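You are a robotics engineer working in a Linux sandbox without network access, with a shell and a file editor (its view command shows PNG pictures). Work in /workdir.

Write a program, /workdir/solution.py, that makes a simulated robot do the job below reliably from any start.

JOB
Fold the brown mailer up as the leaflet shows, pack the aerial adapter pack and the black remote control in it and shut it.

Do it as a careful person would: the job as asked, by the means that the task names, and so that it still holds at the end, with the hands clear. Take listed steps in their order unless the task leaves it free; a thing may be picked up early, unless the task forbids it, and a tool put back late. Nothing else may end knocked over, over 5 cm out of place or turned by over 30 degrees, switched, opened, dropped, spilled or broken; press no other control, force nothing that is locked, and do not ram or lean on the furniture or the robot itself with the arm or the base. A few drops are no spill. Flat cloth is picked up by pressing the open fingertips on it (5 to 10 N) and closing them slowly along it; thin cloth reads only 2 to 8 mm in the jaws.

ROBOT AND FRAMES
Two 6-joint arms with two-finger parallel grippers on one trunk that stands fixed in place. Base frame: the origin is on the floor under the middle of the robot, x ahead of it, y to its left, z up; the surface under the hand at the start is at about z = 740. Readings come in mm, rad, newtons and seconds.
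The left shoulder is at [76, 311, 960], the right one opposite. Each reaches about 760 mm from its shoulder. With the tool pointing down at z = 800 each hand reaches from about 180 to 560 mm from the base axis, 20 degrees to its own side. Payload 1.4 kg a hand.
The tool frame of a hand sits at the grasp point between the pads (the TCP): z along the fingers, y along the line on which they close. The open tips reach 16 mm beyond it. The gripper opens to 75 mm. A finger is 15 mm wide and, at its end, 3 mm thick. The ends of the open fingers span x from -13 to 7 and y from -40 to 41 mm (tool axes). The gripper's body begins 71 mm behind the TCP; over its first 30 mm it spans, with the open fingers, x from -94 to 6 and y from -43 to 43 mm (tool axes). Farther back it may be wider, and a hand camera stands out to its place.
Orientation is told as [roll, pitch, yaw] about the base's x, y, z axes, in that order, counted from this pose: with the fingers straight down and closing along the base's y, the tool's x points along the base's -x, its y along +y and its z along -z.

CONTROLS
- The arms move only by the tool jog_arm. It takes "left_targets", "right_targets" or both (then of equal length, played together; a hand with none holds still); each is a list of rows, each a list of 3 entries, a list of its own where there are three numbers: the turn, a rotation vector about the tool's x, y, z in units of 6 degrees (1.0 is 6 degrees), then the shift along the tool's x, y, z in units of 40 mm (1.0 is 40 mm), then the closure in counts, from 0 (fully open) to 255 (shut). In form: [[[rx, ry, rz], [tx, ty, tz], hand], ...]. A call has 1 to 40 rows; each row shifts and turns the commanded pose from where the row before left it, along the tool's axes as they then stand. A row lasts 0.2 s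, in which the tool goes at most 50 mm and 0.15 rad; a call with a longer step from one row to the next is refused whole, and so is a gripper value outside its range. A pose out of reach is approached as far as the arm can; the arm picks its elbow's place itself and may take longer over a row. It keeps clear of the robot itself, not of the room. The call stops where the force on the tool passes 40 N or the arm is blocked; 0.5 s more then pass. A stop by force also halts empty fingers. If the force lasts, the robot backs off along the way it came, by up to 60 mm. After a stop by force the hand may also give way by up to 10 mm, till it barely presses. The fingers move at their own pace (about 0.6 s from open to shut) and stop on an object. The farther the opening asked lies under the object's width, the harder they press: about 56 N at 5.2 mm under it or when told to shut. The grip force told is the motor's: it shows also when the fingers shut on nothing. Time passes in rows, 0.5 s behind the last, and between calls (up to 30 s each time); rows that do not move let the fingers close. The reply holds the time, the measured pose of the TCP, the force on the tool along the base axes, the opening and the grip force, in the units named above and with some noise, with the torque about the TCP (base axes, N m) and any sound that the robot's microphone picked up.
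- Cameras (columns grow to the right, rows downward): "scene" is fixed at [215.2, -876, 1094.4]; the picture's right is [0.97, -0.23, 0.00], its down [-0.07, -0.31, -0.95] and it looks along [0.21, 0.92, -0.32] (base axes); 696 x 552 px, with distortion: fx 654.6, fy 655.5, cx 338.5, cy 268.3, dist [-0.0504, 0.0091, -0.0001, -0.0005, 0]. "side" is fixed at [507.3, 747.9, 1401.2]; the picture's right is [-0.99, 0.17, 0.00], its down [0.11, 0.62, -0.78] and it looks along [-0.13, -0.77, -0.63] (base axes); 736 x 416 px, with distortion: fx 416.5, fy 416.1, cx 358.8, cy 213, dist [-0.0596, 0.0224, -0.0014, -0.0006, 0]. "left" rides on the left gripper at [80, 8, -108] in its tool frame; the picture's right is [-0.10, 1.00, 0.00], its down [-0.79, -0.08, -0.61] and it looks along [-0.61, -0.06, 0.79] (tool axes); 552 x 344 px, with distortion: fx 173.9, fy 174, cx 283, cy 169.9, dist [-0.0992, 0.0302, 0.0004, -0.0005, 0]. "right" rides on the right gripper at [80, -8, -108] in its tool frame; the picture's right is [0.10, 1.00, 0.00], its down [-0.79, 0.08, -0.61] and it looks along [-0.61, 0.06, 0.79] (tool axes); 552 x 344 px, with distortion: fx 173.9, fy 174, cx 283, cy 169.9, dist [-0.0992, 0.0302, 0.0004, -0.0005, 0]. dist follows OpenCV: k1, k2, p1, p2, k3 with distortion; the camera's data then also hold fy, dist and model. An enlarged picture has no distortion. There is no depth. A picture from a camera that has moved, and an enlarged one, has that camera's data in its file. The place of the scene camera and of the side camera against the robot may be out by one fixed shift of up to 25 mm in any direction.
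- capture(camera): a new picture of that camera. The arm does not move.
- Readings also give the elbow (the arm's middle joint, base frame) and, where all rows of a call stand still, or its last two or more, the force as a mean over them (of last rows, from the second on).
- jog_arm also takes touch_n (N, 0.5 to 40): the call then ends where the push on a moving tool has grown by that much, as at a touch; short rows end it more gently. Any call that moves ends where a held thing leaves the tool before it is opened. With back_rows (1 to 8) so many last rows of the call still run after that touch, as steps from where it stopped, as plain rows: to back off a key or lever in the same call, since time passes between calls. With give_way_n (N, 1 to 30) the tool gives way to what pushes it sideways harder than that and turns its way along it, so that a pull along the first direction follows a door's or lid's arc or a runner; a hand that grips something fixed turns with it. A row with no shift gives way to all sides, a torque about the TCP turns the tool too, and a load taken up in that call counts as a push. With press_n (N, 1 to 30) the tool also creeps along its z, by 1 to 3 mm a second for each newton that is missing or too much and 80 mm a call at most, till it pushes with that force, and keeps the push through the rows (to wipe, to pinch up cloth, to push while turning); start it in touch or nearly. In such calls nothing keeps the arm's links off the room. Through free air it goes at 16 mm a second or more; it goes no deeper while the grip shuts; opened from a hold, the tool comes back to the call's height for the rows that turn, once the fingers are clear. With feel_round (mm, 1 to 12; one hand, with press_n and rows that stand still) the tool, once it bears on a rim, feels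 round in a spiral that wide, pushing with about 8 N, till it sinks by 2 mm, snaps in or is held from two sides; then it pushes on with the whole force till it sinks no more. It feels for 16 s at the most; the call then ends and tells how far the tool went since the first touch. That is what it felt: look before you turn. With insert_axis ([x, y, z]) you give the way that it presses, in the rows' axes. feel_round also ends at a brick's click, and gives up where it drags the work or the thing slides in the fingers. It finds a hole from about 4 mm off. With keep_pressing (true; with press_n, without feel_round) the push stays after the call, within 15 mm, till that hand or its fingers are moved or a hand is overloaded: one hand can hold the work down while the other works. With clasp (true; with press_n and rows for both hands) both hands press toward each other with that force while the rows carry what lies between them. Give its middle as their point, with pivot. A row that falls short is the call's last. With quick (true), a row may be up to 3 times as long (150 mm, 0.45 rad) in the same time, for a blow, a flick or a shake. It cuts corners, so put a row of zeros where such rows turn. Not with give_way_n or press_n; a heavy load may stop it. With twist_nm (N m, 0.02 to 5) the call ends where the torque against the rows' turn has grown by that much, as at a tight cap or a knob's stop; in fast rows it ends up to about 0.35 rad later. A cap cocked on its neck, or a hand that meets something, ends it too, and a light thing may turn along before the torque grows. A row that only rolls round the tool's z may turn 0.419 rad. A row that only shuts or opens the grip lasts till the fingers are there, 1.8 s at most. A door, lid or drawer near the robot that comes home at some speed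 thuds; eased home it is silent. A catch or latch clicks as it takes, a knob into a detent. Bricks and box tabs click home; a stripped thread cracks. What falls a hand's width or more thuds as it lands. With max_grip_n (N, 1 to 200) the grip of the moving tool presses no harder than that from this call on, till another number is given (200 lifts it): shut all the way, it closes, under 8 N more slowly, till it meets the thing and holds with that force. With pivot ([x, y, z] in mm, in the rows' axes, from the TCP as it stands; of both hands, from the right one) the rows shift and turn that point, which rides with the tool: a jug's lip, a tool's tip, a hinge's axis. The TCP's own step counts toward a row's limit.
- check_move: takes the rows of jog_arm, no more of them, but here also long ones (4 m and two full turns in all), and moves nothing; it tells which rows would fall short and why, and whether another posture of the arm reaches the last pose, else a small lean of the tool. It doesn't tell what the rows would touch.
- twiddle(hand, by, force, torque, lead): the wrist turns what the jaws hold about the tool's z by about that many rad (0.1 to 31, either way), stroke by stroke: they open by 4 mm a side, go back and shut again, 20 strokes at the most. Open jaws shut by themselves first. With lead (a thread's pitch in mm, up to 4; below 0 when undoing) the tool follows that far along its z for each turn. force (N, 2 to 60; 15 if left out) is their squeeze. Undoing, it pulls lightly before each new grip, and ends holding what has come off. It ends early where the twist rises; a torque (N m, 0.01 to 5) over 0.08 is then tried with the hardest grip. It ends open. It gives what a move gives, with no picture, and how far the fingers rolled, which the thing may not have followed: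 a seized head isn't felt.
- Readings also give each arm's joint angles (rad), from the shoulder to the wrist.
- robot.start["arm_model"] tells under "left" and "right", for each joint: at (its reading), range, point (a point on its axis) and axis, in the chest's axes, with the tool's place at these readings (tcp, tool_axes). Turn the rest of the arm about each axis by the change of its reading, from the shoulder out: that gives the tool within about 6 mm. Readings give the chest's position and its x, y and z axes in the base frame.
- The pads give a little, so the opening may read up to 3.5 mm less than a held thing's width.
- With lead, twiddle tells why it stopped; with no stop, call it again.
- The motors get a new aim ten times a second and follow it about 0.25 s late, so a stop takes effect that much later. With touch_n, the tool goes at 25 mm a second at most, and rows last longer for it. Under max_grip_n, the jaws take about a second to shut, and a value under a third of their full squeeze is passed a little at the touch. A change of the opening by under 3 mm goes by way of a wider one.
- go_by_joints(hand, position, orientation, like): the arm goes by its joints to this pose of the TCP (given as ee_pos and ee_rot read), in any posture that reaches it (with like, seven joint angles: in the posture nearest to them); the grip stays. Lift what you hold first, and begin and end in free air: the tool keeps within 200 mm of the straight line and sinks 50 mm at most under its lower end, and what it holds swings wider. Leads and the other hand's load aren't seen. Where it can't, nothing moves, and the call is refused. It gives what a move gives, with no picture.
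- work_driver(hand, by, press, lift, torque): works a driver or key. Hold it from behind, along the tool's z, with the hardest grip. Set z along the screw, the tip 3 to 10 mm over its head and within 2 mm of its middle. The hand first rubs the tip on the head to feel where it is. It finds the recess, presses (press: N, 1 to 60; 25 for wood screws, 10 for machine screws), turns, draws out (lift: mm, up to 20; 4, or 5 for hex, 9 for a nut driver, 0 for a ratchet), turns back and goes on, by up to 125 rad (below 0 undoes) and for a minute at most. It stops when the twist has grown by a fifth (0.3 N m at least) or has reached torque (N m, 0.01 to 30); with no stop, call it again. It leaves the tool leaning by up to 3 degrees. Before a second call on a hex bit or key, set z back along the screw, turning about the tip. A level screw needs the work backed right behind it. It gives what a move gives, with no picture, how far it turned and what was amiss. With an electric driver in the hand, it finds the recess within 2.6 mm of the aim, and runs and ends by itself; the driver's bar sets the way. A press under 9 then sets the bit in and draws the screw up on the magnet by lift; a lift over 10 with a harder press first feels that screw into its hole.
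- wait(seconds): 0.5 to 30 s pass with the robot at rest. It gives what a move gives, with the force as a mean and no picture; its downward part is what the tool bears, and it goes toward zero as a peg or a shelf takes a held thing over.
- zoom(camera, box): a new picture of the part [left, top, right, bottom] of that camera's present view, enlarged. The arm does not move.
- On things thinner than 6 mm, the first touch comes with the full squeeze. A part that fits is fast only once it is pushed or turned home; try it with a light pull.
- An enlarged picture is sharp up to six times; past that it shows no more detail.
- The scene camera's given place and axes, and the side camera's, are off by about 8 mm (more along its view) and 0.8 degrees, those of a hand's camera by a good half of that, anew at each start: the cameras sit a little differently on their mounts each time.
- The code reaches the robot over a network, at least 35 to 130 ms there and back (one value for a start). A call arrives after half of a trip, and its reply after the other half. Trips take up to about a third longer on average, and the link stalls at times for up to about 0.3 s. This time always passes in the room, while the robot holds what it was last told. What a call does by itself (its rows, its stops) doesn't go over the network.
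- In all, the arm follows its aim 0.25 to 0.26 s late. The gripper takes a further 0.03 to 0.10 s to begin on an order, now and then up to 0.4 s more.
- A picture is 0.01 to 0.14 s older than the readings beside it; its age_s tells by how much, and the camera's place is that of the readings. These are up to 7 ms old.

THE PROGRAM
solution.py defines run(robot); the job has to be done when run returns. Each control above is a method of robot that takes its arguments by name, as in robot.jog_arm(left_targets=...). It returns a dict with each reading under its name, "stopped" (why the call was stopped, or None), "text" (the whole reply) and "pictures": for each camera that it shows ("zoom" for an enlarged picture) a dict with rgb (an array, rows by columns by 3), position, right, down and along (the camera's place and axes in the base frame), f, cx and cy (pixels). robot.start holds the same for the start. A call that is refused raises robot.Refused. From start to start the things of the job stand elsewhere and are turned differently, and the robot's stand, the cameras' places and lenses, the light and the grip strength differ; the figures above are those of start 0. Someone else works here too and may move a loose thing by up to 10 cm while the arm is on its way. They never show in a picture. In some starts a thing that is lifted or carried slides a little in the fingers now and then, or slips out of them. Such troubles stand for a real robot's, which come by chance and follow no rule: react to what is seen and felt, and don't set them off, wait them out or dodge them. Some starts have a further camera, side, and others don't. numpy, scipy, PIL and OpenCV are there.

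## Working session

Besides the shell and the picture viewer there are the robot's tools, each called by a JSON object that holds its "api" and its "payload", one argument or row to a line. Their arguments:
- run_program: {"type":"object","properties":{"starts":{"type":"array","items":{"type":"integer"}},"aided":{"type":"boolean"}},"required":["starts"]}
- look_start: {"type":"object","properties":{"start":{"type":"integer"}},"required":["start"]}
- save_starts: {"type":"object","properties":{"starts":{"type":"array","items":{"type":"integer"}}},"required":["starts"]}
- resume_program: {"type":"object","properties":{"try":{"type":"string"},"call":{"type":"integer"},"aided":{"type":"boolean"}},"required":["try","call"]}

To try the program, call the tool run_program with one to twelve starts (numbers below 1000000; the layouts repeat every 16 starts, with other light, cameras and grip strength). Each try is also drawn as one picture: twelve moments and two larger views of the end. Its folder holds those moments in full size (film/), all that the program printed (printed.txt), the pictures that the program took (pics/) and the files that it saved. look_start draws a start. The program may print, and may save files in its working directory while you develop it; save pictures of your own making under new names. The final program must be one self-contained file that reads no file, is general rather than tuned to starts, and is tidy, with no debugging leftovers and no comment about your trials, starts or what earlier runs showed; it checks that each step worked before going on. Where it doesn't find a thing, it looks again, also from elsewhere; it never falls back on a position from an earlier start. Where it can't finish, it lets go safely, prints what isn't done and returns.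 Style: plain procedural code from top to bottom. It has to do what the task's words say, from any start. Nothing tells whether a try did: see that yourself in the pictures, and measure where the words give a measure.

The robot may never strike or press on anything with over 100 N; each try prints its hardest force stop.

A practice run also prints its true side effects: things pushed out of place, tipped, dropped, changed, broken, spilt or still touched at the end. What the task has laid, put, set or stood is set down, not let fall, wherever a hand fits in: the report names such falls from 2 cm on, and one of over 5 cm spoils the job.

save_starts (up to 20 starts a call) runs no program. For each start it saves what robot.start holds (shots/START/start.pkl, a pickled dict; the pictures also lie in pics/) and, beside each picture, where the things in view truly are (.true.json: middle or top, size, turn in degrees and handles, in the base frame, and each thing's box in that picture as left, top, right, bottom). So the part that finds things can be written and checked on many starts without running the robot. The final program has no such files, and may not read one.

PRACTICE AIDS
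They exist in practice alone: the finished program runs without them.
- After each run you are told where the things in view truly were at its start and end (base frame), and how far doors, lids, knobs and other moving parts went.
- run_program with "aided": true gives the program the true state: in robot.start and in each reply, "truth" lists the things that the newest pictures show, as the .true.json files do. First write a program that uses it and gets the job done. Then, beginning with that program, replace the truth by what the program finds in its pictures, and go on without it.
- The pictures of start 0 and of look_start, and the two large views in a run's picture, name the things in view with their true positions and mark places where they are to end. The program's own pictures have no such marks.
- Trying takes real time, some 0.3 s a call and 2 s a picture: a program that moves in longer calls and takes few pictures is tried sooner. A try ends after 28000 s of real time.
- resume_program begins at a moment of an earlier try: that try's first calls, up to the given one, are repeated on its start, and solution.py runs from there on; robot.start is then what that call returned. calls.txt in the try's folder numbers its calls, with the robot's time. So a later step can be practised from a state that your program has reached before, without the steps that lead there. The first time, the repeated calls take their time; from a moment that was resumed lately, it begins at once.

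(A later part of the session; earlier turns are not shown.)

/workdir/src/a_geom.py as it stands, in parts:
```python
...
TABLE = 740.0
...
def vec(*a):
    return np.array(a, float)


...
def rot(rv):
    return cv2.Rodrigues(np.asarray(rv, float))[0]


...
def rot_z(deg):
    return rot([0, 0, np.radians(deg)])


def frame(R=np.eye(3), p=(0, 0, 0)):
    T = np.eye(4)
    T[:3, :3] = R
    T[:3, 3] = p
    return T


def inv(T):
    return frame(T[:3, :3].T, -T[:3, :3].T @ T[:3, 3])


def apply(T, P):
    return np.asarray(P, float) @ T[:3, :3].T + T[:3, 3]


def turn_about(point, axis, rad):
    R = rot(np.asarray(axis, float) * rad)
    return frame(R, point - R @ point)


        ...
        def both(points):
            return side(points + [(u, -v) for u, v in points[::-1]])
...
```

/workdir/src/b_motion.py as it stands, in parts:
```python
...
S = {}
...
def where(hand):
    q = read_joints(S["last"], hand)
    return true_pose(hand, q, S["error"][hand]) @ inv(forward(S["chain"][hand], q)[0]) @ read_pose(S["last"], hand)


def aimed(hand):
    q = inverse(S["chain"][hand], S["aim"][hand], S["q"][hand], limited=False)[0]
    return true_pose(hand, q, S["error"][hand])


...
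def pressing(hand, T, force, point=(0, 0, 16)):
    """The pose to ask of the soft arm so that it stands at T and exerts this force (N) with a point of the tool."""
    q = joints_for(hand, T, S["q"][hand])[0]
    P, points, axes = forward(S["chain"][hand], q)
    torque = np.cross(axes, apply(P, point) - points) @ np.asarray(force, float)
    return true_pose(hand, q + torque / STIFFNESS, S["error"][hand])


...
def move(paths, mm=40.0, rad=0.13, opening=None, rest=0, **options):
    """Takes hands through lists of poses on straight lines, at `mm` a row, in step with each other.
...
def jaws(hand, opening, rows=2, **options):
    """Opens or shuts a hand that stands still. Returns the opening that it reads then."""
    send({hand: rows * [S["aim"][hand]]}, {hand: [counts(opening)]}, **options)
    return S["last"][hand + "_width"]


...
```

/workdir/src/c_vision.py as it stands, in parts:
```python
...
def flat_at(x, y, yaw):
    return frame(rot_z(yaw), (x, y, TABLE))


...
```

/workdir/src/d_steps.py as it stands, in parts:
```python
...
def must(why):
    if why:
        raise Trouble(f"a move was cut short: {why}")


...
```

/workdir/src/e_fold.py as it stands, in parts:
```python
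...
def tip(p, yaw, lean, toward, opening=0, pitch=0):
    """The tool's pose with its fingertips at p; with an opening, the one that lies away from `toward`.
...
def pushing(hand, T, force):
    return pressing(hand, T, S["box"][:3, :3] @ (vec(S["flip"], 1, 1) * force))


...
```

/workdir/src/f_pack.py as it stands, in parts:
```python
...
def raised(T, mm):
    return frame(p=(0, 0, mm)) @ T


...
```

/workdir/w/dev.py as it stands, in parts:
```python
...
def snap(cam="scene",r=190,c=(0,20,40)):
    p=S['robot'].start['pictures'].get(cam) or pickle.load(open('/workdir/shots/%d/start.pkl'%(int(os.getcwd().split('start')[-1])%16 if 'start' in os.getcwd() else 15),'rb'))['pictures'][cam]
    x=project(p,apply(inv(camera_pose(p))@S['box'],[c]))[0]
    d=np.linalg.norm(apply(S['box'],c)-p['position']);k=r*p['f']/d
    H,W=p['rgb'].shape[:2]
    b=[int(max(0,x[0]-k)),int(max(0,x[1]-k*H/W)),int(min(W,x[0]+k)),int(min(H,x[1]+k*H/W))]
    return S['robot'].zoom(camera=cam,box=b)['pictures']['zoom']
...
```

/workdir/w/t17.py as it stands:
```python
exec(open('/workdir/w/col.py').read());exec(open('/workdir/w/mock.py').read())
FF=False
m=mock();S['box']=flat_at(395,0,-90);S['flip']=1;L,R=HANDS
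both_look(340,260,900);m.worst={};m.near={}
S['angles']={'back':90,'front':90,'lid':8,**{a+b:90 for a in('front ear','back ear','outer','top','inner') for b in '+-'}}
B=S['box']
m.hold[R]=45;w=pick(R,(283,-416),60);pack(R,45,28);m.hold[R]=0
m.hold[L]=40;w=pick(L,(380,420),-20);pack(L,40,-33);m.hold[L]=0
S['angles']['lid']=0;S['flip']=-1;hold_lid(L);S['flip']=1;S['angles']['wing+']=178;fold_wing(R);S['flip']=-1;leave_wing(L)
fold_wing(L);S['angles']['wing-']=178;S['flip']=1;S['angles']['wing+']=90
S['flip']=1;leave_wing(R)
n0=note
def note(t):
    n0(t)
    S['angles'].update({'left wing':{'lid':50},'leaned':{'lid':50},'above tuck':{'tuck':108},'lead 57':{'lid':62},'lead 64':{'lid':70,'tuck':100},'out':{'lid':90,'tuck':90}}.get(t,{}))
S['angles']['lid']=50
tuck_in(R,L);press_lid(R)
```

View /workdir/w/m.png

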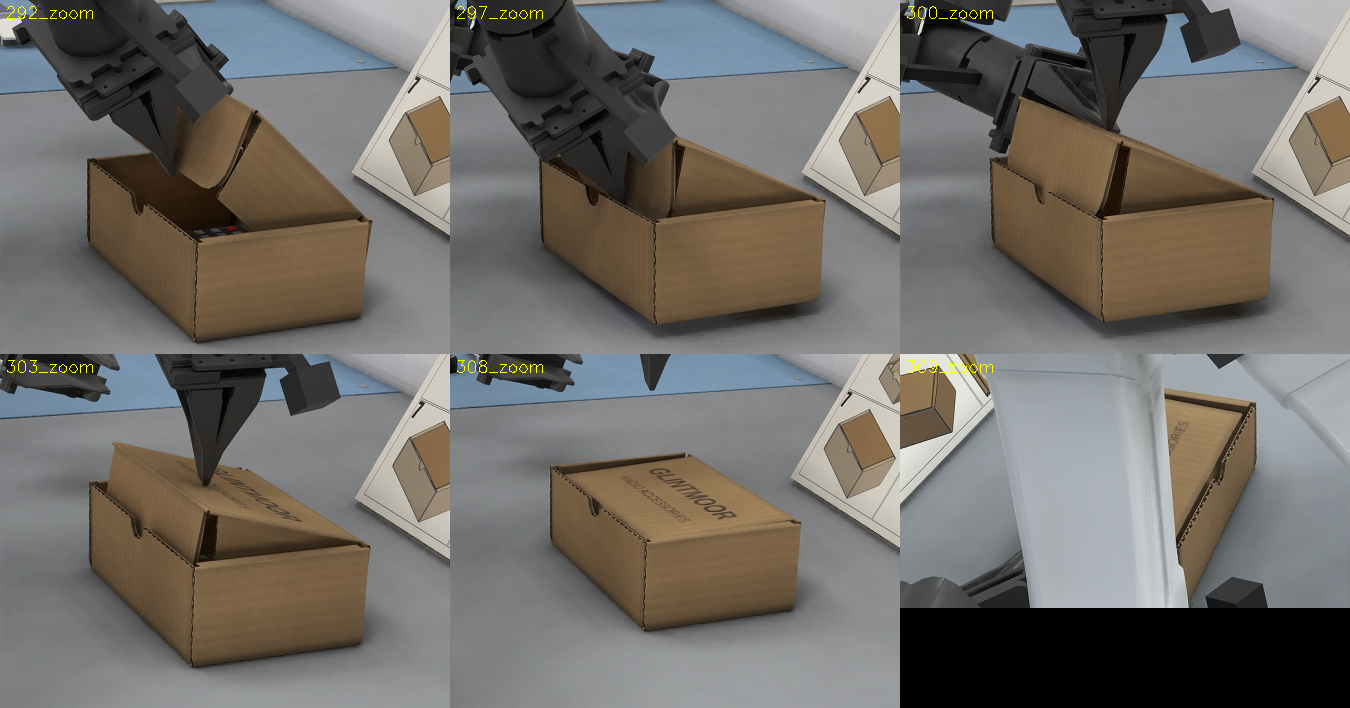

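```bash
cd /workdir && cat > src/g_shut.py <<'E'

# ---------------------------------------------------------------- shutting

LID_HINGE = (56.5, 64.4)
LID_LENGTH = 109.6


def on_tuck(u, lid, tuck, r, off):
    """The point r from the tuck flap's crease and `off` outside it."""
    a, b = np.radians((lid, lid + tuck))
    crease = LID_HINGE + LID_LENGTH * vec(-np.sin(a), np.cos(a))
    return vec(u, *(crease + r * vec(-np.sin(b), np.cos(b)) + off * vec(np.cos(b), np.sin(b))))


def pitched(T, point, angle):
    """The pose T turned toward the front wall, about a line along u through a point of the mailer's frame."""
    return S["box"] @ turn_about(vec(*point), vec(1, 0, 0), np.radians(angle)) @ inv(S["box"]) @ T


def wing_grip(u=50, v=0, w=137, lid=0):
    """The hand's pose at the lid's side edge, with the middle of its fingertips v behind the lid's plane."""
    return pitched(tip((u, LID_HINGE[0] + v, w), 0, 55, 180), (0, *LID_HINGE), lid)


def hold_lid(hand):
    """Pinches the lid over its flat wing."""
    must(move({hand: [wing_grip(215, -10, 160), wing_grip(160, -8, 125), wing_grip(57, -6, 125)]}, opening={hand: 60}, mm=25))
    jaws(hand, 0, 4)
    must(move({hand: [wing_grip(57, 0, 125)]}, mm=10)); note("lid held")


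def fold_wing(hand):
    """Turns the wing in by a pinch, then squeezes it flat against the lid and keeps hold of both."""
    def turned(a, back=0):
        u, v = rot_z(-a)[:2, 0] * 26
        return tip((82 + u, LID_HINGE[0] + v, 122), 180 - a, 48, 180 - a) @ frame(p=(0, 0, -back))
    must(move({hand: [tip((200, 20, 170), 120, 45, 180), turned(0, 70), turned(0)]}, opening={hand: 55}, mm=25))
    jaws(hand, 0, 4); note("wing pinched")
    must(move({hand: [turned(a) for a in range(0, 126, 25)]}, rest=2)); note("wing turned")
    must(move({hand: [turned(a) for a in (100, 75)]}))
    jaws(hand, 40)
    around = [turned(75, 70), tip((190, 0, 170), 90, 45, 170), tip((190, 40, 150), 20, 50, 180), wing_grip(150, 5)]
    must(move({hand: around}, opening={hand: [40, 40, 70, 70]}, mm=30)); note("wing free")
    must(move({hand: [wing_grip(82, 3), wing_grip(45, 3)]}, mm=12)); note("swept")
    jaws(hand, 0, 6)
    must(move({hand: [wing_grip()]}, mm=12)); note("squeezed")


def leave_wing(hand):
    """Opens away from the lid, so that the wing springs free, and draws out sideways."""
    path = [wing_grip(), wing_grip(58, -27), wing_grip(150, -27), wing_grip(190, -15, 150)]
    must(move({hand: path}, mm=14, opening={hand: [0, 70, 70, 70]})); note("left wing")


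def tuck_in(folder, holder):
    """One hand leads the lid down; the other creases the tuck flap and keeps it in till it is behind the front wall."""
    def led(lid, u=50, v=-2, w=135):
        S["flip"] = -1
        T = wing_grip(u, v, w, lid)
        S["flip"] = 1
        return T

    def given(lid):
        """How far the holder, and the mailer with it, stands off its place."""
        du, dv, dw = S["box"][:3, :3].T @ (fingertip(holder) - apply(led(lid), (0, 0, 16)))
        return frame(p=S["box"][:3, :3] @ (0, dv + dw * min(np.tan(np.radians(lid)), 1), 0))

    def at(lid, tuck, r, off=2):
        p = on_tuck(5, lid, tuck, r, off)
        return pitched(tip(p, 180, 25, 180), p, np.clip(lid + tuck - 135, 0, 28))

    def push(was, lid, tuck, aim, r, newtons):
        T = given(was) @ at(lid, aim, r)
        force = S["box"][:3, :3] @ rot((np.radians(lid + min(tuck + 6, 108)), 0, 0)) @ (0, -newtons, 0)
        braced = pressing(holder, led(lid), -0.6 * force, apply(inv(led(lid)) @ T, (0, 0, 16)))
        must(move({folder: [pressing(folder, T, force)], holder: [pressing(holder, braced, (0, 0, -4))]}, mm=8, rad=0.08))
        _, v, w = apply(inv(given(lid) @ S["box"]), fingertip(folder)) - on_tuck(0, lid, 0, 0, 0)
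        tuck = np.degrees(np.arctan2(-v, w)) % 360 - lid; note(f"lid {lid} tuck {tuck:.0f} r {np.hypot(v, w):.0f} {newtons:.1f}")
        return tuck
    S["box"] = flat_at(450, 25, -90)
    must(move({holder: [pressing(holder, led(a), (0, 0, -4)) for a in np.linspace(8, 46, 5)]}, mm=8, rad=0.08)); note("leaned")
    over = [tip((200, -20, 170), yaw, 45, 180) for yaw in (0, 90, 180)] + [tip((120, -45, 200), 180, 30, 180)]
    must(move({folder: over + [given(46) @ at(46, 0, 38, 25)]}, opening={folder: 0})); note("above tuck")
    tuck, newtons = 0, 5
    for _ in range(16):
        aim = min(tuck + 12, 120)
        tuck = push(46, 46, tuck, aim, 38, newtons)
        if tuck > 112:
            break
        newtons = min(newtons + np.clip((aim - tuck) / 8, -0.7, 1), 8)
    snap(r=150, c=(0, 0, 90))
    for was, lid, r in ((46, 53, 38), (53, 60, 36), (60, 66, 32), (66, 70, 28)):
        push(was, lid, 108, 120, r, newtons + 0.5)
    snap(r=150, c=(0, 0, 90))
    off = [given(70) @ T for T in (at(66, 105, 26), at(66, 85, 24, 6), at(62, 60, 30, 18))]
    must(move({folder: off, holder: [pressing(holder, led(71), (0, 0, -6))]}, mm=10)); note("off tuck")
    top = given(70) @ tip(on_tuck(10, 70, 180, 24, -2), 180, 25, 180)
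    must(move({folder: [raised(top, 25), top, pushing(folder, top, (0, 0, -7))]}, mm=12)); note("on top")
    jaws(holder, S["last"][holder + "_width"] + 5); note("opened")
    must(move({holder: [led(69, 100, 3, 145), led(66, 170, 20, 170)]}, mm=10)); note("out")


def press_lid(hand):
    """Presses the lid down till it lies level with the walls."""
    u, v, w = apply(inv(S["box"]), fingertip(hand))
    for newtons in (3, 4.5, 6, 8, 10):
        must(move({hand: [pushing(hand, tip((u, v - 4, 66), 180, 25, 180), (0, 0, -newtons))]}, mm=6)); note(f"pressed {newtons}")
        if fingertip(hand)[2] < TABLE + 66:
            break
    must(move({hand: [raised(where(hand), 90)]}, mm=12)); note("shut")
E
python3 - <<'E'
s=open('/workdir/src/b_motion.py').read()
s=s.replace('''def aimed(hand):''','''def fingertip(hand):
    return apply(where(hand), (0, 0, 16))


def aimed(hand):''')
open('/workdir/src/b_motion.py','w').write(s)
E
python3 w/t17.py | grep -v "   lid 46" | tail -11 | cut -c1-200; cat src/c_vision.py
```

```text
   leaned t=109 jl6=11 l.fin/lid=0 l.fin/wing-=-1 l.tip/lid=1 l.tip/wing-=2
   lid 53 tuck 117 r 38 8.5 t=129 l.fin/lid=0 l.fin/tuck=4 l.fin/wing-=0 l.tip/lid=0 l.tip/wing-=-1 r.tip/tuck=0
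   lid 60 tuck 117 r 36 8.5 t=130 l.fin/lid=1 l.fin/tuck=3 l.fin/wing-=3 l.tip/lid=8 l.tip/wing-=7 r.fin/tuck=9 r.tip/tuck=0
   lid 66 tuck 116 r 32 8.5 t=131 l.fin/lid=9 l.fin/tuck=4 l.fin/wing-=9 r.fin/tuck=9 r.tip/tuck=0
   lid 70 tuck 116 r 28 8.5 t=132 jl4=5 l.fin/tuck=4 r.fin/tuck=9 r.tip/tuck=-1
   off tuck t=134 jl4=4 l.fin/top-=9 l.fin/tuck=4 r.tip/tuck=0
   on top t=136 r.fin/lid=0 r.fin/tuck=0 r.tip/lid=-1 r.tip/tuck=1
   opened t=137 jl4=4 l.fin/outer-=7 l.fin/top-=7 l.fin/tuck=4
   out t=140 jl4=5 l.fin/tuck=7 l.tip/tuck=8
   pressed 3 t=142 r.tip/lid=0
   shut t=144 r.tip/lid=9

# ---------------------------------------------------------------- seeing


def camera_pose(pic):
    R = np.array([pic["right"], pic["down"], pic["along"]], float).T
    return frame(Rotation.from_matrix(R).as_matrix(), pic["position"])


def project(pic, P):
    """Pixels of points given in the camera's own frame; nan for those that it cannot see."""
    z = np.where(P[..., 2] > 15, P[..., 2], np.nan)
    x, y = P[..., 0] / z, P[..., 1] / z
    if "dist" in pic:
        k1, k2, p1, p2, k3 = pic["dist"]
        r2 = x * x + y * y
        g = 1 + r2 * (k1 + r2 * (k2 + r2 * k3))
        x, y = x * g + 2 * p1 * x * y + p2 * (r2 + 2 * x * x), y * g + p1 * (r2 + 2 * y * y) + 2 * p2 * x * y
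    return np.stack([pic["cx"] + pic["f"] * x, pic["cy"] + pic.get("fy", pic["f"]) * y], -1)


def rays(pic, px):
    """Directions, in the camera's frame, of pixels."""
    K = np.array([[pic["f"], 0, pic["cx"]], [0, pic.get("fy", pic["f"]), pic["cy"]], [0, 0, 1.0]])
    stop = (cv2.TERM_CRITERIA_COUNT, 30, 0)
    xy = cv2.undistortPointsIter(np.asarray(px, float).reshape(-1, 1, 2), K,
                                 np.array(pic.get("dist", np.zeros(5)), float), None, None, stop)[:, 0]
    return np.c_[xy, np.ones(len(xy))]


def sample(image, px):
    px = np.nan_to_num(px, nan=-1e4).clip(-1e4, 1e4).astype(np.float32)
    flat = px.reshape(-1, 2)
    pad = np.zeros((-len(flat) % 1000, 2), np.float32)
    grid = np.vstack([flat, pad]).reshape(-1, 1000, 2)
    out = cv2.remap(image, grid, None, cv2.INTER_LINEAR, borderMode=cv2.BORDER_CONSTANT, borderValue=(np.nan,) * 4)
    return out.reshape((-1,) + image.shape[2:])[:len(flat)].reshape(px.shape[:-1] + image.shape[2:])


def outline_points(polygon, spacing):
    """Points along a polygon's sides, with the outward direction at each."""
    P = np.array(polygon, float)
    Q = np.roll(P, -1, 0)
    turn = np.sign(np.sum(P[:, 0] * Q[:, 1] - P[:, 1] * Q[:, 0]))
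    points, normals = [], []
    for a, b in zip(P, Q):
        length = np.linalg.norm(b - a)
        n = int(round(length / spacing))
        for i in range(n):
            points.append(a + (b - a) * (i + 0.5) / n)
            normals.append(turn * vec(b[1] - a[1], a[0] - b[0]) / length)
    return np.array(points).reshape(-1, 2), np.array(normals).reshape(-1, 2)


def in_polygon(polygon, P):
    A = np.array(polygon, float)
    B = np.roll(A, -1, 0)
    x, y = P[..., 0, None], P[..., 1, None]
    dy = np.where(B[:, 1] == A[:, 1], 1e-9, B[:, 1] - A[:, 1])
    crossing = ((A[:, 1] > y) != (B[:, 1] > y)) & (x < A[:, 0] + (y - A[:, 1]) * (B[:, 0] - A[:, 0]) / dy)
    return crossing.sum(-1) % 2 == 1


def on_blank(P):
    return np.any([in_polygon(p[3], P) for p in PANELS.values()], 0)


def blank_edges(spacing=4.0):
    points, normals = [], []
    for _, _, _, polygon in PANELS.values():
        p, n = outline_points(polygon, spacing)
        free = ~on_blank(p + 1.0 * n)
        points.append(p[free])
        normals.append(n[free])
    for slot in SLOTS:
        p, n = outline_points(slot, spacing)
        points.append(p)
        normals.append(-n)
    p, n = np.vstack(points), np.vstack(normals)
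    return np.c_[p, np.full(len(p), CARD)], np.c_[n, np.zeros(len(n))]


BLANK_EDGE, BLANK_NORMAL = blank_edges()


def hand_hulls(opening):
    """The gripper as convex pieces, in its tool frame."""
    hulls = [[(x, y, z) for x in (-94, 6) for y in (-43, 43) for z in (-92, -69)],
             [(-44 + 33 * np.cos(a), 33 * np.sin(a), z) for a in np.arange(0, 6.2, 0.5) for z in (-92, -200)]]
    for s in (1, -1):
        hulls.append([(x, s * (opening / 2 + y), z) for z, fin, thick in ((16, -6, 3), (-54, -86, 24), (-71, -90, 24))
                      for x in (fin, 7) for y in (-0.5, thick)])
    return [np.array(h, float) for h in hulls]


def hidden_by_hands(pic):
    mask = np.zeros(pic["rgb"].shape[:2], np.uint8)
    view = inv(pic["pose"])
    for hand, (T, opening) in pic["hands"].items():
        hulls = hand_hulls(opening)
        if hand != pic["hand"]:
            hulls.append(np.array([(x, y, z) for x in (-14, 106) for y in (-24, 24) for z in (-138, -102)], float))
        for hull in hulls:
            edges = np.linspace(hull[:, None], hull[None], 5).reshape(-1, 3)
            P = apply(view @ T, edges)
            P = P[(P[:, 2] > 16) & (np.hypot(P[:, 0], P[:, 1]) < 2.6 * P[:, 2])]
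            if len(P) > 2:
                cv2.fillConvexPoly(mask, cv2.convexHull(np.round(project(pic, P)).astype(np.int32)), 1)
    size = 7 if S["sightings"] else 25
    return cv2.dilate(mask, np.ones((size, size), np.uint8)) > 0


def camera_at(pic, e):
    return true_pose(pic["hand"], pic["q"], e) @ twist(e[6:12]) @ pic["mount"]


def prepare(pic, hand=None):
    pic = dict(pic, hand=hand, hands={h: (where(h), S["last"][h + "_width"]) for h in HANDS})
    if hand:
        pic["q"] = read_joints(S["last"], hand)
        pic["mount"] = inv(forward(S["chain"][hand], pic["q"])[0]) @ camera_pose(pic)
    pic["pose"] = camera_at(pic, S["error"][hand]) if hand else camera_pose(pic)
    rgb = cv2.GaussianBlur(pic["rgb"].astype(np.float32), (0, 0), 0.6)
    hidden = hidden_by_hands(pic)
    warmth = np.log((rgb[..., 0] + 4) / (rgb[..., 2] + 4))
    grey = (np.abs(warmth - 0.03) < 0.17) & (rgb[..., 1] > 70) & ~hidden
    level = np.median(warmth[grey]) if grey.sum() > 2000 else 0.03
    pic["warmth"] = np.where(hidden, np.nan, warmth - level).astype(np.float32)
    pic["brown"] = np.where(hidden, np.nan, rgb[..., 0] - np.exp(level) * rgb[..., 2]).astype(np.float32)
    pic["light"] = np.where(hidden, np.nan, rgb.mean(-1)).astype(np.float32)
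    return pic


def look(hand):
    return prepare(S["robot"].capture(camera=hand)["pictures"][hand], hand)


MAP_STEP = 4.0
MAP = np.stack(np.meshgrid(np.arange(40, 860, MAP_STEP), np.arange(-700, 700, MAP_STEP), indexing="ij"), -1)


def from_above(pic, image, height):
    """A picture's image laid out on MAP at this height over the table; nan where it is not seen."""
    P = apply(inv(pic["pose"]), np.dstack([MAP, np.full(MAP.shape[:2], TABLE + height)]))
    P[np.hypot(P[..., 0], P[..., 1]) > 2.4 * P[..., 2]] = np.nan
    return sample(image, project(pic, P))


def flat_at(x, y, yaw):
    return frame(rot_z(yaw), (x, y, TABLE))


def spot_blank(pics):
    """The place of the flat blank, to a centimetre or two, and how well it matches there (0 to 1)."""
    votes = []
    for pic in pics:
        card = np.clip((pic["warmth"] - 0.21) / 0.1, -1, 1) * (pic["light"] > 45)
        votes.append(from_above(pic, card.astype(np.float32), CARD))
    votes = np.array(votes)
    vote = np.nansum(votes, 0) / np.maximum(1, np.isfinite(votes).sum(0))
    half = 80
    grid = np.stack(np.meshgrid(*2 * [np.arange(-half, half + 1) * MAP_STEP], indexing="ij"), -1)
    shape = on_blank(grid).astype(np.float32)
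    shape = 2 * shape - cv2.dilate(shape, np.ones((13, 13), np.uint8))
    padded = np.pad(vote.astype(np.float32), half)
    best = (-1.0, None)
    for yaw in range(-180, 180, 3):
        turned = cv2.warpAffine(shape, cv2.getRotationMatrix2D((half, half), yaw, 1), shape.shape)
        score = cv2.matchTemplate(padded, turned, cv2.TM_CCORR) / np.abs(shape).sum()
        i = np.unravel_index(score.argmax(), score.shape)
        if score[i] > best[0]:
            best = (score[i], flat_at(*MAP[i], yaw))
    return best[1], best[0]


def find_edges(pic, px, across, reach):
    """How far along `across` the nearest step from card to not card lies from each pixel; nan if none."""
    s = np.arange(-reach - 1, reach + 1.01, 0.25)
    profile = sample(pic["brown"], px[:, None] + s[None, :, None] * across[:, None])
    step = np.nan_to_num(profile[:, :-8] - profile[:, 8:])
    s = s[4:-4]
    k = (step * np.exp(-0.5 * (s / reach) ** 2)).argmax(1)
    found = (step[np.arange(len(k)), k] > 9) & (k > 0) & (k < len(s) - 1)
    return np.where(found, s[k], np.nan)


def edge_pixels(pic, view, points, normals, along):
    """The pixels of edge points, and the picture's direction across the edge, away from the card."""
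    P = apply(view, points)
    P[np.hypot(P[:, 0], P[:, 1]) > 2.4 * P[:, 2]] = np.nan
    px = project(pic, P)
    t = project(pic, apply(view, points + 0.5 * along)) - px
    outward = project(pic, apply(view, points + 0.5 * normals)) - px
    across = np.c_[t[:, 1], -t[:, 0]] / (np.linalg.norm(t, axis=1)[:, None] + 1e-9)
    return px, across * np.sign((across * outward).sum(1))[:, None]


def fit_camera(pic, B, reaches=(24, 24, 16, 16, 12, 8, 5, 3, 3, 2)):
    """The camera's pose in the frame of the flat blank, its covariance, and the share of edges that fit."""
    C = inv(B) @ pic["pose"]
    scale = vec(1, 1, 1, 0.004, 0.004, 0.004)
    along = np.cross((0, 0, 1.0), BLANK_NORMAL)
    for reach in reaches:
        px, across = edge_pixels(pic, inv(C), BLANK_EDGE, BLANK_NORMAL, along)
        seen = np.isfinite(sample(pic["brown"], px))
        miss = find_edges(pic, px, across, reach)
        ok = np.isfinite(miss)
        if ok.sum() < 40:
            return C, None, 0.0
        J = np.array([((project(pic, apply(inv(C @ twist(d)), BLANK_EDGE[ok])) - px[ok]) * across[ok]).sum(1)
                      for d in np.diag(0.1 * scale)]).T / 0.1
        J, miss, x = np.nan_to_num(J), miss[ok], np.zeros(6)
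        for _ in range(6):
            weight = 1 / (1 + ((miss - J @ x) / max(0.5, reach / 5)) ** 2)
            H = J.T @ (J * weight[:, None]) + 0.02 * np.eye(6)
            x = np.linalg.solve(H, J.T @ (weight * miss))
        C = C @ twist(x * scale)
    return C, 4 * np.linalg.inv(H) * np.outer(scale, scale), (np.abs(miss) < 1).sum() / seen.sum()


def sight_blank(pics):
    """Adds these pictures of the flat blank, which lies at the newest of S["places"], to what is known of the arms."""
    count = 0
    for pic in pics:
        pic["pose"] = camera_at(pic, S["error"][pic["hand"]])
        C, cov, share = fit_camera(pic, flat_at(*S["places"][-1]))
        pic["dbg"] = (C, share)
        if share > 0.5:
            cov = cov + np.diag(np.r_[3 * [0.6], 3 * [0.004]] ** 2)
            keep = {k: pic[k] for k in ("hand", "q", "mount")}
            S["sightings"].append((keep, len(S["places"]) - 1, C, np.linalg.inv(np.linalg.cholesky(cov))))
            count += 1
    if count:
        adjust()
    return count


ERROR_MEAN = np.r_[np.radians([0, -0.5, 0.8]), np.zeros(12)]
ERROR_SD = np.r_[np.radians([0.6, 0.3, 0.5, 3.0, 2.0, 3.0]), 6, 6, 6, np.radians([0.4, 0.4, 0.3]), 4, 4, 4]


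def slope(f, x, step):
    y = f(x)
    return y, np.array([f(x + d) - y for d in np.diag(step)]).T / step


def adjust():
    """Fits the errors of both arms and the blank's places to all sightings."""
    x = np.r_[S["error"]["left"], S["error"]["right"], np.ravel(S["places"])]
    step = np.r_[ERROR_SD, 1, 1, 1] * 1e-3
    for _ in range(3):
        H, g = 1e-4 * np.eye(len(x)), np.zeros(len(x))
        terms = []
        for i, hand in enumerate(HANDS):
            def prior(e):
                off = true_pose(hand, S["usual"][hand], e) - forward(S["chain"][hand], S["usual"][hand])[0]
                return (np.r_[e[:12], off[:3, 3]] - ERROR_MEAN) / ERROR_SD
            own = np.arange(15) + 15 * i
            terms.append((own, *slope(prior, x[own], step[:15]), 1.0))
        for pic, place, C, whiten in S["sightings"]:
            def miss(e):
                D = inv(flat_at(*e[15:]) @ C) @ camera_at(pic, e)
                return whiten @ np.r_[D[:3, 3], cv2.Rodrigues(D[:3, :3])[0][:, 0]]
            own = np.r_[np.arange(15) + 15 * HANDS.index(pic["hand"]), np.arange(3) + 30 + 3 * place]
            r, J = slope(miss, x[own], step)
            terms.append((own, r, J, (1 + r @ r / 20) ** -0.5))
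        for own, r, J, weight in terms:
            H[np.ix_(own, own)] += weight * J.T @ J
            g[own] += weight * J.T @ r
        x = x - np.linalg.solve(H, g)
    S["error"] = {hand: x[15 * i:15 * i + 15] for i, hand in enumerate(HANDS)}
    S["places"] = list(x[30:].reshape(-1, 3))
    S["box"] = flat_at(*S["places"][-1])
    S["dbg"] = np.array([t[1] for t in terms[2:]])


PLAIN = {"f": 100.0, "cx": 220.0, "cy": 140.0}
PLAIN_RAYS = np.dstack([*np.meshgrid((np.arange(440) - 220) / 100, (np.arange(280) - 140) / 100), np.ones((280, 440))])
PANEL_EDGES = {name: outline_points(panel[3], 4.0) for name, panel in PANELS.items()}


def silhouette(view, frames):
    """The mailer as the camera PLAIN would see it."""
    mask = np.zeros(PLAIN_RAYS.shape[:2], np.uint8)
    for name, T in frames.items():
        polygon = np.array(PANELS[name][3])
        P = apply(view @ T, np.c_[polygon, np.full(len(polygon), CARD / 2)])
        if P[:, 2].min() < 20:
            P = np.linspace(P, np.roll(P, -1, 0), 30, axis=1).reshape(-1, 3)
            P = P[P[:, 2] >= 20]
        if len(P) > 2:
            cv2.fillPoly(mask, [np.round(8 * project(PLAIN, P)).astype(np.int32)], 1, shift=3)
    return mask


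def card_votes(pic):
    """For each pixel of PLAIN: above 0 where the picture shows card, below where it does not."""
    if "votes" not in pic:
        card = np.clip((pic["warmth"] - 0.21) / 0.1, -1, 1) * np.clip(pic["light"] / 30 - 0.3, 0, 1)
        votes = np.nan_to_num(sample(card.astype(np.float32), project(pic, 100 * PLAIN_RAYS)))
        pic["votes"] = (votes / np.linalg.norm(PLAIN_RAYS, axis=-1) ** 3).astype(np.float32)
    return pic["votes"]


def overlap(pics, B, angles):
    frames = panel_frames(angles)
    return sum(float((card_votes(pic) * silhouette(inv(pic["pose"]) @ B, frames)).sum()) for pic in pics)


def search_mailer(pics, B, angles, ranges):
    """Moves the mailer and turns the creases in `ranges` till it covers the card in the pictures best."""
    angles = dict(angles)
    best = overlap(pics, B, angles)
    for size in (16, 8, 4):
        for name, (low, high) in ranges.items():
            tried = np.arange(low, high + 1, 8.0) if size == 16 else np.clip(angles.get(name, 0) + vec(-size, size) / 2, low, high)
            for angle in tried:
                score = overlap(pics, B, {**angles, name: angle})
                if score > best + 2:
                    best, angles[name] = score, angle
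        for _ in range(8):
            shifts = [B @ frame(rot_z(s * d[2] * size / 3), s * size * vec(*d[:2], 0)) for d in np.eye(3) for s in (1, -1)]
            scores = [overlap(pics, C, angles) for C in shifts]
            if max(scores) < best + 2:
                break
            best, B = max(scores), shifts[int(np.argmax(scores))]
    return B, angles


def outline_seen(pic, view, frames):
    """For each panel, the points of its edge that border on something else than card in this picture."""
    mask = silhouette(view, frames).astype(np.float32)
    out = {}
    for name, (points, normals) in PANEL_EDGES.items():
        V = view @ frames[name]
        face = CARD * (inv(V)[2, 3] > CARD / 2)
        points, normals = np.c_[points, np.full(len(points), face)], np.c_[normals, np.zeros(len(points))]
        along = np.cross((0, 0, 1.0), normals)
        plain, across = edge_pixels(PLAIN, V, points, normals, along)
        free = sample(mask, plain + 2.5 * across) < 0.2
        px, across = edge_pixels(pic, V, points, normals, along)
        free &= np.isfinite(sample(pic["brown"], px))
        if free.any():
            out[name] = (points[free], px[free], across[free])
    return out


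def fit_mailer(pics, B, angles, free, reaches=(10, 8, 5, 3, 3, 2)):
    """Fits the mailer's place and the creases named in `free` to its outline. Also tells the share that fits."""
    sd = np.r_[20, 20, 8, np.full(len(free), 10.0), np.tile(np.r_[3 * [0.6], 3 * [0.004]], len(pics))]
    n = 3 + len(free)

    def state(x):
        x = x * sd
        now = {**angles, **{name: angles.get(name, 0.0) + d for name, d in zip(free, x[3:n])}}
        return B @ frame(rot_z(x[2]), (*x[:2], 0)), now, [pic["pose"] @ twist(d) for pic, d in zip(pics, x[n:].reshape(-1, 6))]

    x, share = np.zeros(len(sd)), 0.0
    for reach in reaches:
        placed, now, cameras = state(x)
        frames = panel_frames(now)
        edges = [(i, name, *edge) for i, pic in enumerate(pics)
                 for name, edge in outline_seen(pic, inv(cameras[i]) @ placed, frames).items()]
        if not edges:
            break
        miss = np.concatenate([find_edges(pics[i], px, across, reach) for i, _, _, px, across in edges])

        def shifts(y):
            placed, now, cameras = state(y)
            frames, views = panel_frames(now), [inv(C) @ placed for C in cameras]
            return np.concatenate([((project(pics[i], apply(views[i] @ frames[name], points)) - px) * across).sum(1)
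                                   for i, name, points, px, across in edges])
        ok = np.isfinite(miss)
        share = np.mean(np.abs(np.nan_to_num(miss, nan=9)) < 1.3)
        J, miss, d = np.nan_to_num(slope(shifts, x, np.full(len(x), 1e-3))[1][ok]), miss[ok], np.zeros(len(x))
        for _ in range(6):
            weight = 0.3 / (1 + ((miss - J @ d) / max(0.6, reach / 5)) ** 2)
            H = J.T @ (J * weight[:, None]) + np.eye(len(x))
            d = np.linalg.solve(H, J.T @ (weight * miss) - x)
        x = x + d
    return (*state(x)[:2], share)
```

```bash
cd /workdir && cat src/d_steps.py src/f_pack.py; sed -n '60,400p' src/e_fold.py
```

```text
# ---------------------------------------------------------------- finding and placing the blank

SURVEY = [(300, 330, 970, 0), (400, 170, 970, 0), (410, 135, 940, 90)]
GAUGING = [(330, 150, 820, 90), (380, 130, 810, 0, 60), (400, 110, 800, 0, 25, 0), (380, 110, 800, 90, 45)]


def must(why):
    if why:
        raise Trouble(f"a move was cut short: {why}")


def both_look(*pose):
    must(move({hand: [own_side(hand, *pose)] for hand in HANDS}, opening={hand: 75 for hand in HANDS}, rest=1))
    return [look(hand) for hand in HANDS]


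def find_blank(pics):
    B, match = spot_blank(pics)
    S["places"].append(vec(*B[:2, 3], yaw_of(B)))
    if match < 0.35 or not sight_blank(pics):
        raise Trouble("the flat mailer was not found")


def survey():
    pics = [pic for pose in SURVEY for pic in both_look(*pose)]
    find_blank(pics)
    for pose in GAUGING:
        sight_blank(both_look(*pose))
    for pic in pics:
        pic["pose"] = camera_at(pic, S["error"][pic["hand"]])
    return pics


def table_light(pic):
    """The picture's brightness from above, as a multiple of the table's."""
    light, warmth = from_above(pic, pic["light"], 0), from_above(pic, pic["warmth"], 0)
    bare = (np.abs(warmth) < 0.08) & (np.abs(MAP[..., 0] - 430) < 150) & (np.abs(MAP[..., 1]) < 450)
    return light / np.median(light[bare]) if bare.sum() > 200 else light * np.nan


def leaflet_foot(pics):
    """How far ahead the leaflet's stand begins."""
    white = np.max([np.nan_to_num(table_light(pic)) > 1.18 for pic in pics], 0)
    white &= (MAP[..., 0] > 540) & (np.abs(MAP[..., 1]) < 200)
    white = cv2.morphologyEx(white.astype(np.uint8), cv2.MORPH_OPEN, np.ones((2, 5), np.uint8))
    parts = cv2.connectedComponentsWithStats(white)[2][1:]
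    feet = [MAP[top, 0, 0] for _, top, width, height, _ in parts if max(width, height) * MAP_STEP > 120]
    return min(feet, default=600.0)


def drag_path(A, B, far):
    """Places for the blank from A to B on which it stays short of x = far."""
    far = max(far, apply(A, BLANK_EDGE)[:, 0].max())
    path = []
    for t in np.linspace(0, 1, 25):
        T = blend(A @ frame(p=(0, 45, 0)), B @ frame(p=(0, 45, 0)), t) @ frame(p=(0, -45, 0))
        T[0, 3] -= max(0, apply(T, BLANK_EDGE)[:, 0].max() - far)
        path.append(T)
    return path


def drag_grips(path, far):
    """Two points of the blank, as far apart as can be, that the hands can follow along the path."""
    grid = np.stack(np.meshgrid(np.arange(-210, 211, 15.0), np.arange(-105, 271, 15.0)), -1).reshape(-1, 2)
    ring = 16 * np.array([(np.cos(a), np.sin(a)) for a in np.arange(8) * np.pi / 4])
    grid = grid[on_blank(grid[:, None] + ring).all(1)]
    grid = np.c_[grid, np.zeros(len(grid))]
    tracks = np.array([apply(T, grid) for T in path])
    good = {}
    for hand in HANDS:
        reach = np.hypot(tracks[..., 0] - 76, tracks[..., 1] - 311 * SIDE[hand])
        good[hand] = np.flatnonzero(((tracks[..., 0] > 285) & (reach > 230) & (reach < 450) & (tracks[..., 0] < far - 70)).all(0))
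    if not len(good["left"]) or not len(good["right"]):
        return None
    y = tracks[..., 1]
    apart = (y[:, good["left"], None] - y[:, None, good["right"]]).min(0)
    i, j = np.unravel_index(apart.argmax(), apart.shape)
    return {"left": grid[good["left"][i]], "right": grid[good["right"][j]]} if apart[i, j] > 125 else None


def drag_blank(goal, far):
    """Slides the flat blank to its working place under the fingertips of both hands."""
    for _ in range(6):
        d, a = gap(S["box"], goal)
        if d < 18 and a < 0.12:
            return
        path, grips = drag_path(S["box"], goal, far), None
        while len(path) > 2 and not (grips := drag_grips(path, far)):
            path = path[:-2]
        if not grips:
            break

        def tips(T, height, hand):
            x, y, z = apply(T, grips[hand])
            return own_side(hand, x, SIDE[hand] * y, z + height, 0, 20) @ frame(p=(0, 0, -16))
        must(move({hand: [tips(path[0], 50, hand)] for hand in HANDS}, opening={hand: 0 for hand in HANDS}))
        must(move({hand: [tips(path[0], 12, hand), tips(path[0], -12, hand)] + [tips(T, -12, hand) for T in path[::2]]
                   + [tips(path[-1], 40, hand)] for hand in HANDS}, mm=15))
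        pics = both_look(350, 140, 900, 0)
        B = search_mailer(pics, path[-1], {}, {})[0]
        S["places"].append(vec(*B[:2, 3], yaw_of(B)))
        if not sight_blank(pics):
            find_blank(pics + both_look(*SURVEY[0]))
        note("dragged", path[-1])
    raise Trouble("the flat mailer could not be slid into place")

# ---------------------------------------------------------------- packing


def thing_grip(place, fin, floor=TABLE):
    """The tool's pose across a thing whose middle is at `place` and whose length lies along `fin`."""
    R = rot_z(fin) @ DOWN @ rot((0, -np.radians(33), 0))
    return frame(R, vec(*place, floor + 6) - 4 * rot_z(fin)[:, 0] - R @ vec(0, 0, 16))


def raised(T, mm):
    return frame(p=(0, 0, mm)) @ T


def pick(hand, place, along):
    fin = wrap(2 * (along + 45 * SIDE[hand])) / 2 - 45 * SIDE[hand]
    take = thing_grip(place, fin)
    must(move({hand: [raised(take, 110), raised(take, 40)]}, opening={hand: 75}))
    must(move({hand: [take]}, mm=15))
    width = jaws(hand, 0, 7, max_grip_n=30); note("taken")
    must(move({hand: [raised(take, 100)]}, mm=25))
    return width


def pack(hand, width, u):
    put = thing_grip(apply(S["box"], (u, 3, 0))[:2], yaw_of(S["box"]) + 90, TABLE + CARD)
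    front = frame(p=S["box"][:3, :3] @ (0, -50, 90)) @ put
    must(move({hand: [frame(p=(0, 150 * SIDE[hand], 0)) @ front, front, raised(put, 80)]}, mm=30)); note("carried")
    must(move({hand: [raised(put, 30), put]}, mm=12)); note("set")
    jaws(hand, width + 9, 3, max_grip_n=200)
    must(move({hand: [raised(put, 30), raised(put, 50) @ frame(p=(0, 0, -50)), frame(p=(0, 150 * SIDE[hand], 0)) @ front]}, mm=20)); note("released")
def fold_back_wall(folder, holder):
    lift, leave = edge_lift(folder, "lid", (-98, 216.3), 110, 20, 29, 11, 2)
    hold = pinned(holder, -52, 95, 0, 48, 90, (-1, 3, -24))
    must(move({holder: [frame(p=(0, 0, 30)) @ hold[0]], folder: [frame(p=(0, 0, 30)) @ lift[0]]}, opening={holder: 0, folder: 62}))
    must(move({holder: hold}, mm=20))
    must(move({folder: lift[:5]}, mm=10)); note("push")
    must(move({folder: lift[5:]}, mm=8)); note("up")
    must(move({folder: leave + [tip((-60, 310, 90), 0, 10, -90)]}, mm=25))
    away, hold = hold[1::-1], pinned(holder, -15, -26, 0, 58, 90, (0, 1, -22))
    must(move({holder: away + hold, folder: [tip((0, 320, 70), 0, 30, -90), tip((0, 320, 40), 0, 55, -90), tip((0, 305, 10), 0, 55, -90)]},
              mm=20, opening={folder: 0}))
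    note("held")
    under = [(272, 10, 55), (252, 36, 72), (212, 74, 82), (172, 60, 82), (152, 48, 82), (140, 68, 80), (120, 88, 80), (100, 60, 78)]
    must(move({folder: [tip((0, v, w), 0, lean, -90) for v, w, lean in under]}, mm=15)); note("under")
    bend_wall(folder, 1, 0, 60)
    must(move({holder: hold[1::-1] + [tip((0, -100, 80), 0, 50, 90)]}, mm=25))
    note("back")
    S["angles"].update({"back": 84, "back ear+": -35, "back ear-": -35})


def fold_front_wall(folder, holder):
    def tilting(a, v=70):
        return tip(apply(turn_about(vec(0, 56.5, 0), vec(-1, 0, 0), np.radians(a)), (0, v, 205)), 0, 35, 0)
    over = [tip((0, 200, 150), 0, 30, -90)] + [tip((0, v, w), 0, 35, 0) for v, w in ((160, 250), (20, 250), (20, 205))]
    must(move({holder: over, folder: [tip((35, -170, 60), 0, 55, 90)]}, opening={holder: 0, folder: 0})); note("over")
    must(move({holder: [tilting(a) for a in (0, 12, 24)]}, mm=12)); note("tilt")
    must(move({folder: [tip((35, -150, 14), 0, 60, 90), tip((35, -100, 12), 0, 60, 90)]}, mm=15))
    must(move({holder: [tilting(12), tilting(0), tilting(0, 10)]}, mm=15)); relocate()
    hold = pinned(holder, -50, 22, -10, 16, 30, (0, -1, -25))
    must(move({holder: [frame(p=(0, 0, 60)) @ hold[0]] + hold}, mm=15)); note("held")
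    bend_wall(folder, -1, 35, 25)
    note("front")
    S["angles"].update({"front": 85, "front ear+": -25, "front ear-": -25})
    over = [tip((-40, 5, 90), 0, 15, 0)] + [tip((0, v, w), 0, 35, 0) for v, w in ((-5, 190), (0, 260), (180, 260))]
    must(move({holder: hold[1::-1] + over + [own_side(holder, 330, 300, 960)], folder: [tip((35, -170, 70), 0, 55, 90)]}, mm=30))
    note("away")


def carry(hand, goal, fin):
    """Slides the mailer to `goal` by its front wall."""
    grip = tip((0, -56.5, 33), fin, 0, 0)
    must(move({hand: [tip((0, -110, 110), fin, 0, 0), tip((0, -56.5, 85), fin, 0, 0)]}, opening={hand: 55})); note("above")
    must(move({hand: [grip]}, mm=20))
    must(move({hand: [grip]}, opening={hand: 0})); note("pinch")
    held = inv(S["box"]) @ where(hand)
    path = [frame(p=(0, 0, 2)) @ blend(S["box"], goal, t) @ inv(S["box"]) @ grip for t in np.linspace(0, 1, 6)]
    must(move({hand: path}, mm=20, rad=0.07))
    B = where(hand) @ inv(held)
    S["box"] = flat_at(*B[:2, 3], yaw_of(B)); note("carried")
    must(move({hand: [path[-1]]}, opening={hand: 45}))
    must(move({hand: [tip((0, -56.5, 85), fin, 0, 0)]}, mm=25)); note("up")


def turn_lid_away(hand, x):
    s = S["flip"]
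    carry(hand, flat_at(x, -50 * s, -90 + 35 * s), 0)
    must(move({hand: [own_side(hand, 300, 210, 860, yaw) for yaw in (-40, 40, 120)]})); note("rolled")
    carry(hand, flat_at(x, 0, -90), 180)
    must(move({hand: [own_side(hand, 310, 150, 860, 90), own_side(hand, 340, 220, 880)]}))
    note("turned")


def wall_grip(tilt=0, shift=(0, 0, 0)):
    """The holder's pose on the front wall, with the folder's side of the mailer tilted up."""
    return tip(apply(turn_about(vec(-93, 0, 0), vec(0, -1, 0), np.radians(tilt)), vec(-54, -56.5, 41) + shift), 0, 38 + tilt, 0)


def hold_front(holder, folder):
    """The holder pinches the front wall and presses the mailer down by it."""
    path = [wall_grip(0, (-70, -35, 95)), wall_grip(0, (-12, -20, 55)), wall_grip(0, (-3, -20, 10)), wall_grip()]
    must(move({holder: path[:2], folder: [tip((210, 0, 120), 60, 40, 180)]}, opening={holder: 55, folder: 0}))
    must(move({holder: path[2:]}, mm=18))
    jaws(holder, 0)
    must(move({holder: [pushing(holder, wall_grip(), (0, 0, -16))]}, mm=15)); note("held")


def let_go(holder):
    must(move({holder: [wall_grip()]}, mm=15))
    jaws(holder, 40)
    must(move({holder: [wall_grip(0, (-12, 0, 55)), wall_grip(0, (-140, 0, 95))]}, mm=25)); note("let go")


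def fold_ears(folder):
    """Folds both ears on the folder's side in, nearly flat against their walls. The back ear is pushed low down
    at first: a higher push would turn its wall instead."""
    def back(e, r=38, off=7):
        u, v = rot_z(-e)[:2, :2] @ (r, off)
        w, yaw, lean, toward = (np.interp(e, (40, 100, 165), x) for x in ((11, 24, 28), (88, 40, 20), (58, 46, 46), (180, 158, 132)))
        return tip((90 + u, 56.5 + v, w), yaw, lean, toward)

    def front(e, r=38, off=7):
        u, v = rot_z(-e)[:2, :2] @ (r, off)
        return tip((90 + u, -56.5 - v, 28), 20, 45, np.interp(e, (0, 90, 165), (170, 183, 202)))
    up = frame(p=(0, 0, 25))
    for at in (back, front):
        must(move({folder: [up @ at(-10, 95, 20), up @ at(-40, 60, 20), at(-40, 50, 18)]}, mm=30))
        must(move({folder: [at(e) for e in range(-40, 211, 25)]}, mm=14, rest=4)); note("flat")
        must(move({folder: [at(e) for e in (170, 140, 110)] + [at(100, 40, 25), up @ at(100, 50, 70)]}, mm=18)); note("ear")
        S["angles"][at.__name__ + " ear" + "+-"[S["flip"] < 0]] = 90
    must(move({folder: [tip((200, -20, 110), 60, 40, 180)]}, mm=25))


def roll_side(folder, holder):
    """Stands a side wall up and rolls its inner half over the ears till its tabs sit in the floor's slots."""
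    def at(u, w, lean, opening=0, v=-30, pitch=10):
        return tip((u, v, w), 90, lean, 180, opening, pitch)
    behind = [tip(p, 90, 67, 180) for p in ((190, 50, 50), (160, 92, 32), (76, 92, 32), (76, 64, 35), (76, 82, 35), (165, 82, 35))]
    must(move({folder: behind[:3]}, mm=30))
    must(move({folder: [behind[3], pushing(folder, behind[3], (0, -3, 0))]}, mm=12, rest=2)); note("upright")
    must(move({folder: behind[4:] + [at(255, 50, 55, v=0), at(255, 25, 55)]}, mm=30))
    must(move({holder: [wall_grip(), wall_grip(9, (0, 0, 4))]}, mm=15, rad=0.05)); note("tilted")
    must(move({folder: [at(250, 10, 58), at(185, 10, 58)]}, mm=20)); note("under")
    must(move({holder: [wall_grip(), pushing(holder, wall_grip(), (0, 0, -16))]}, mm=15, rad=0.05)); note("down")
    arc = [at(93.3 + 78 * np.cos(a), 1.5 + 78 * np.sin(a), 60, 0, 35 * a - 37, 19 * a + 6) for a in np.radians(np.arange(12, 93, 10))]
    must(move({folder: arc}, mm=12)); note("stands")
    must(move({folder: [at(130, 22, 60, 75, 20, 38)]}, mm=12, opening={folder: 75}))
    roll = ((94, 24, 60, 75), (94, 22, 45, 70), (94, 21, 32, 58), (94, 20, 18, 44), (94, 20, 6, 32), (93, 22, 0, 22), (93, 22, 0, 22))
    path = [pushing(folder, at(*r, 22, 42), (0, 0, -f)) for r, f in zip(roll, (0, 2, 4, 4, 4, 2, 0))]
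    must(move({folder: path}, mm=12, rad=0.09, opening={folder: [r[3] for r in roll]})); note("rolled")
    must(move({holder: [wall_grip()]}, mm=15))
    S["clicks"] = 0
    palm = at(90, 12, 0, 0, 25, 47)
    for _ in range(3):
        for _ in range(3):
            width = jaws(folder, 5, 1)
            if width < 10.5:
                break
        note("squeezed")
        jaws(folder, 14, 1)
        jaws(folder, width + 0.5, 3); note("gripped")
        must(move({folder: [pressing(folder, palm, (0, 0, -f), (6, 0, -71)) for f in (0, 10, 20, 28)]}, mm=6, rest=4)); note("palm")
        must(move({folder: [palm]}, mm=15))
        if S["clicks"] >= 2:
            break
        jaws(folder, 22, 1)
        must(move({folder: [path[-1]]}, mm=12))
    jaws(folder, 30, 1)
    must(move({folder: [at(90, 90, 0, 0, 15, 40), at(200, 120, 25)]}, mm=25)); note("seated")
    S["angles"].update({n + "+-"[S["flip"] < 0]: 90 for n in ("outer", "top", "inner")})
```

```bash
cd /workdir && cat > w/v1.py <<'E'
exec(open('/workdir/w/col.py').read())
from PIL import Image
rows=[]
for n in (6,8,11,14):
    pics,S0,start=pickle.load(open(f'w/sv_{n}.pkl','rb'))
    rows.append(np.hstack([p['rgb'] for p in pics[:2]]+[pics[3]['rgb']]))
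Image.fromarray(np.vstack(rows)).resize((1400,1163)).save('w/m.png')
E
python3 w/v1.py; ls runs/014*; cat w/e6.py | head -30
```

```text
runs/014_start11:
cal.pkl
calls.txt
film
film.png
pics
printed.txt
sight.pkl
solution.py

runs/014_start14:
cal.pkl
calls.txt
film
film.png
pics
printed.txt
sight.pkl
solution.py

runs/014_start6:
cal.pkl
calls.txt
film
film.png
pics
printed.txt
sight.pkl
solution.py

runs/014_start8:
cal.pkl
calls.txt
film
film.png
pics
printed.txt
sight.pkl
solution.py
def main(robot):
    robot=Counted(robot);begin(robot)
    pics=survey();foot=leaflet_foot(pics);say('foot',foot);note('start')
    s=1 if S['box'][1,1]>0 else -1
    drag_blank(flat_at(min(400,foot-250),-83*s,90*s-90),foot-20)
    S['flip']=s;mark('placed')
    fold_back_wall(*HANDS[::s]);mark('back')
```

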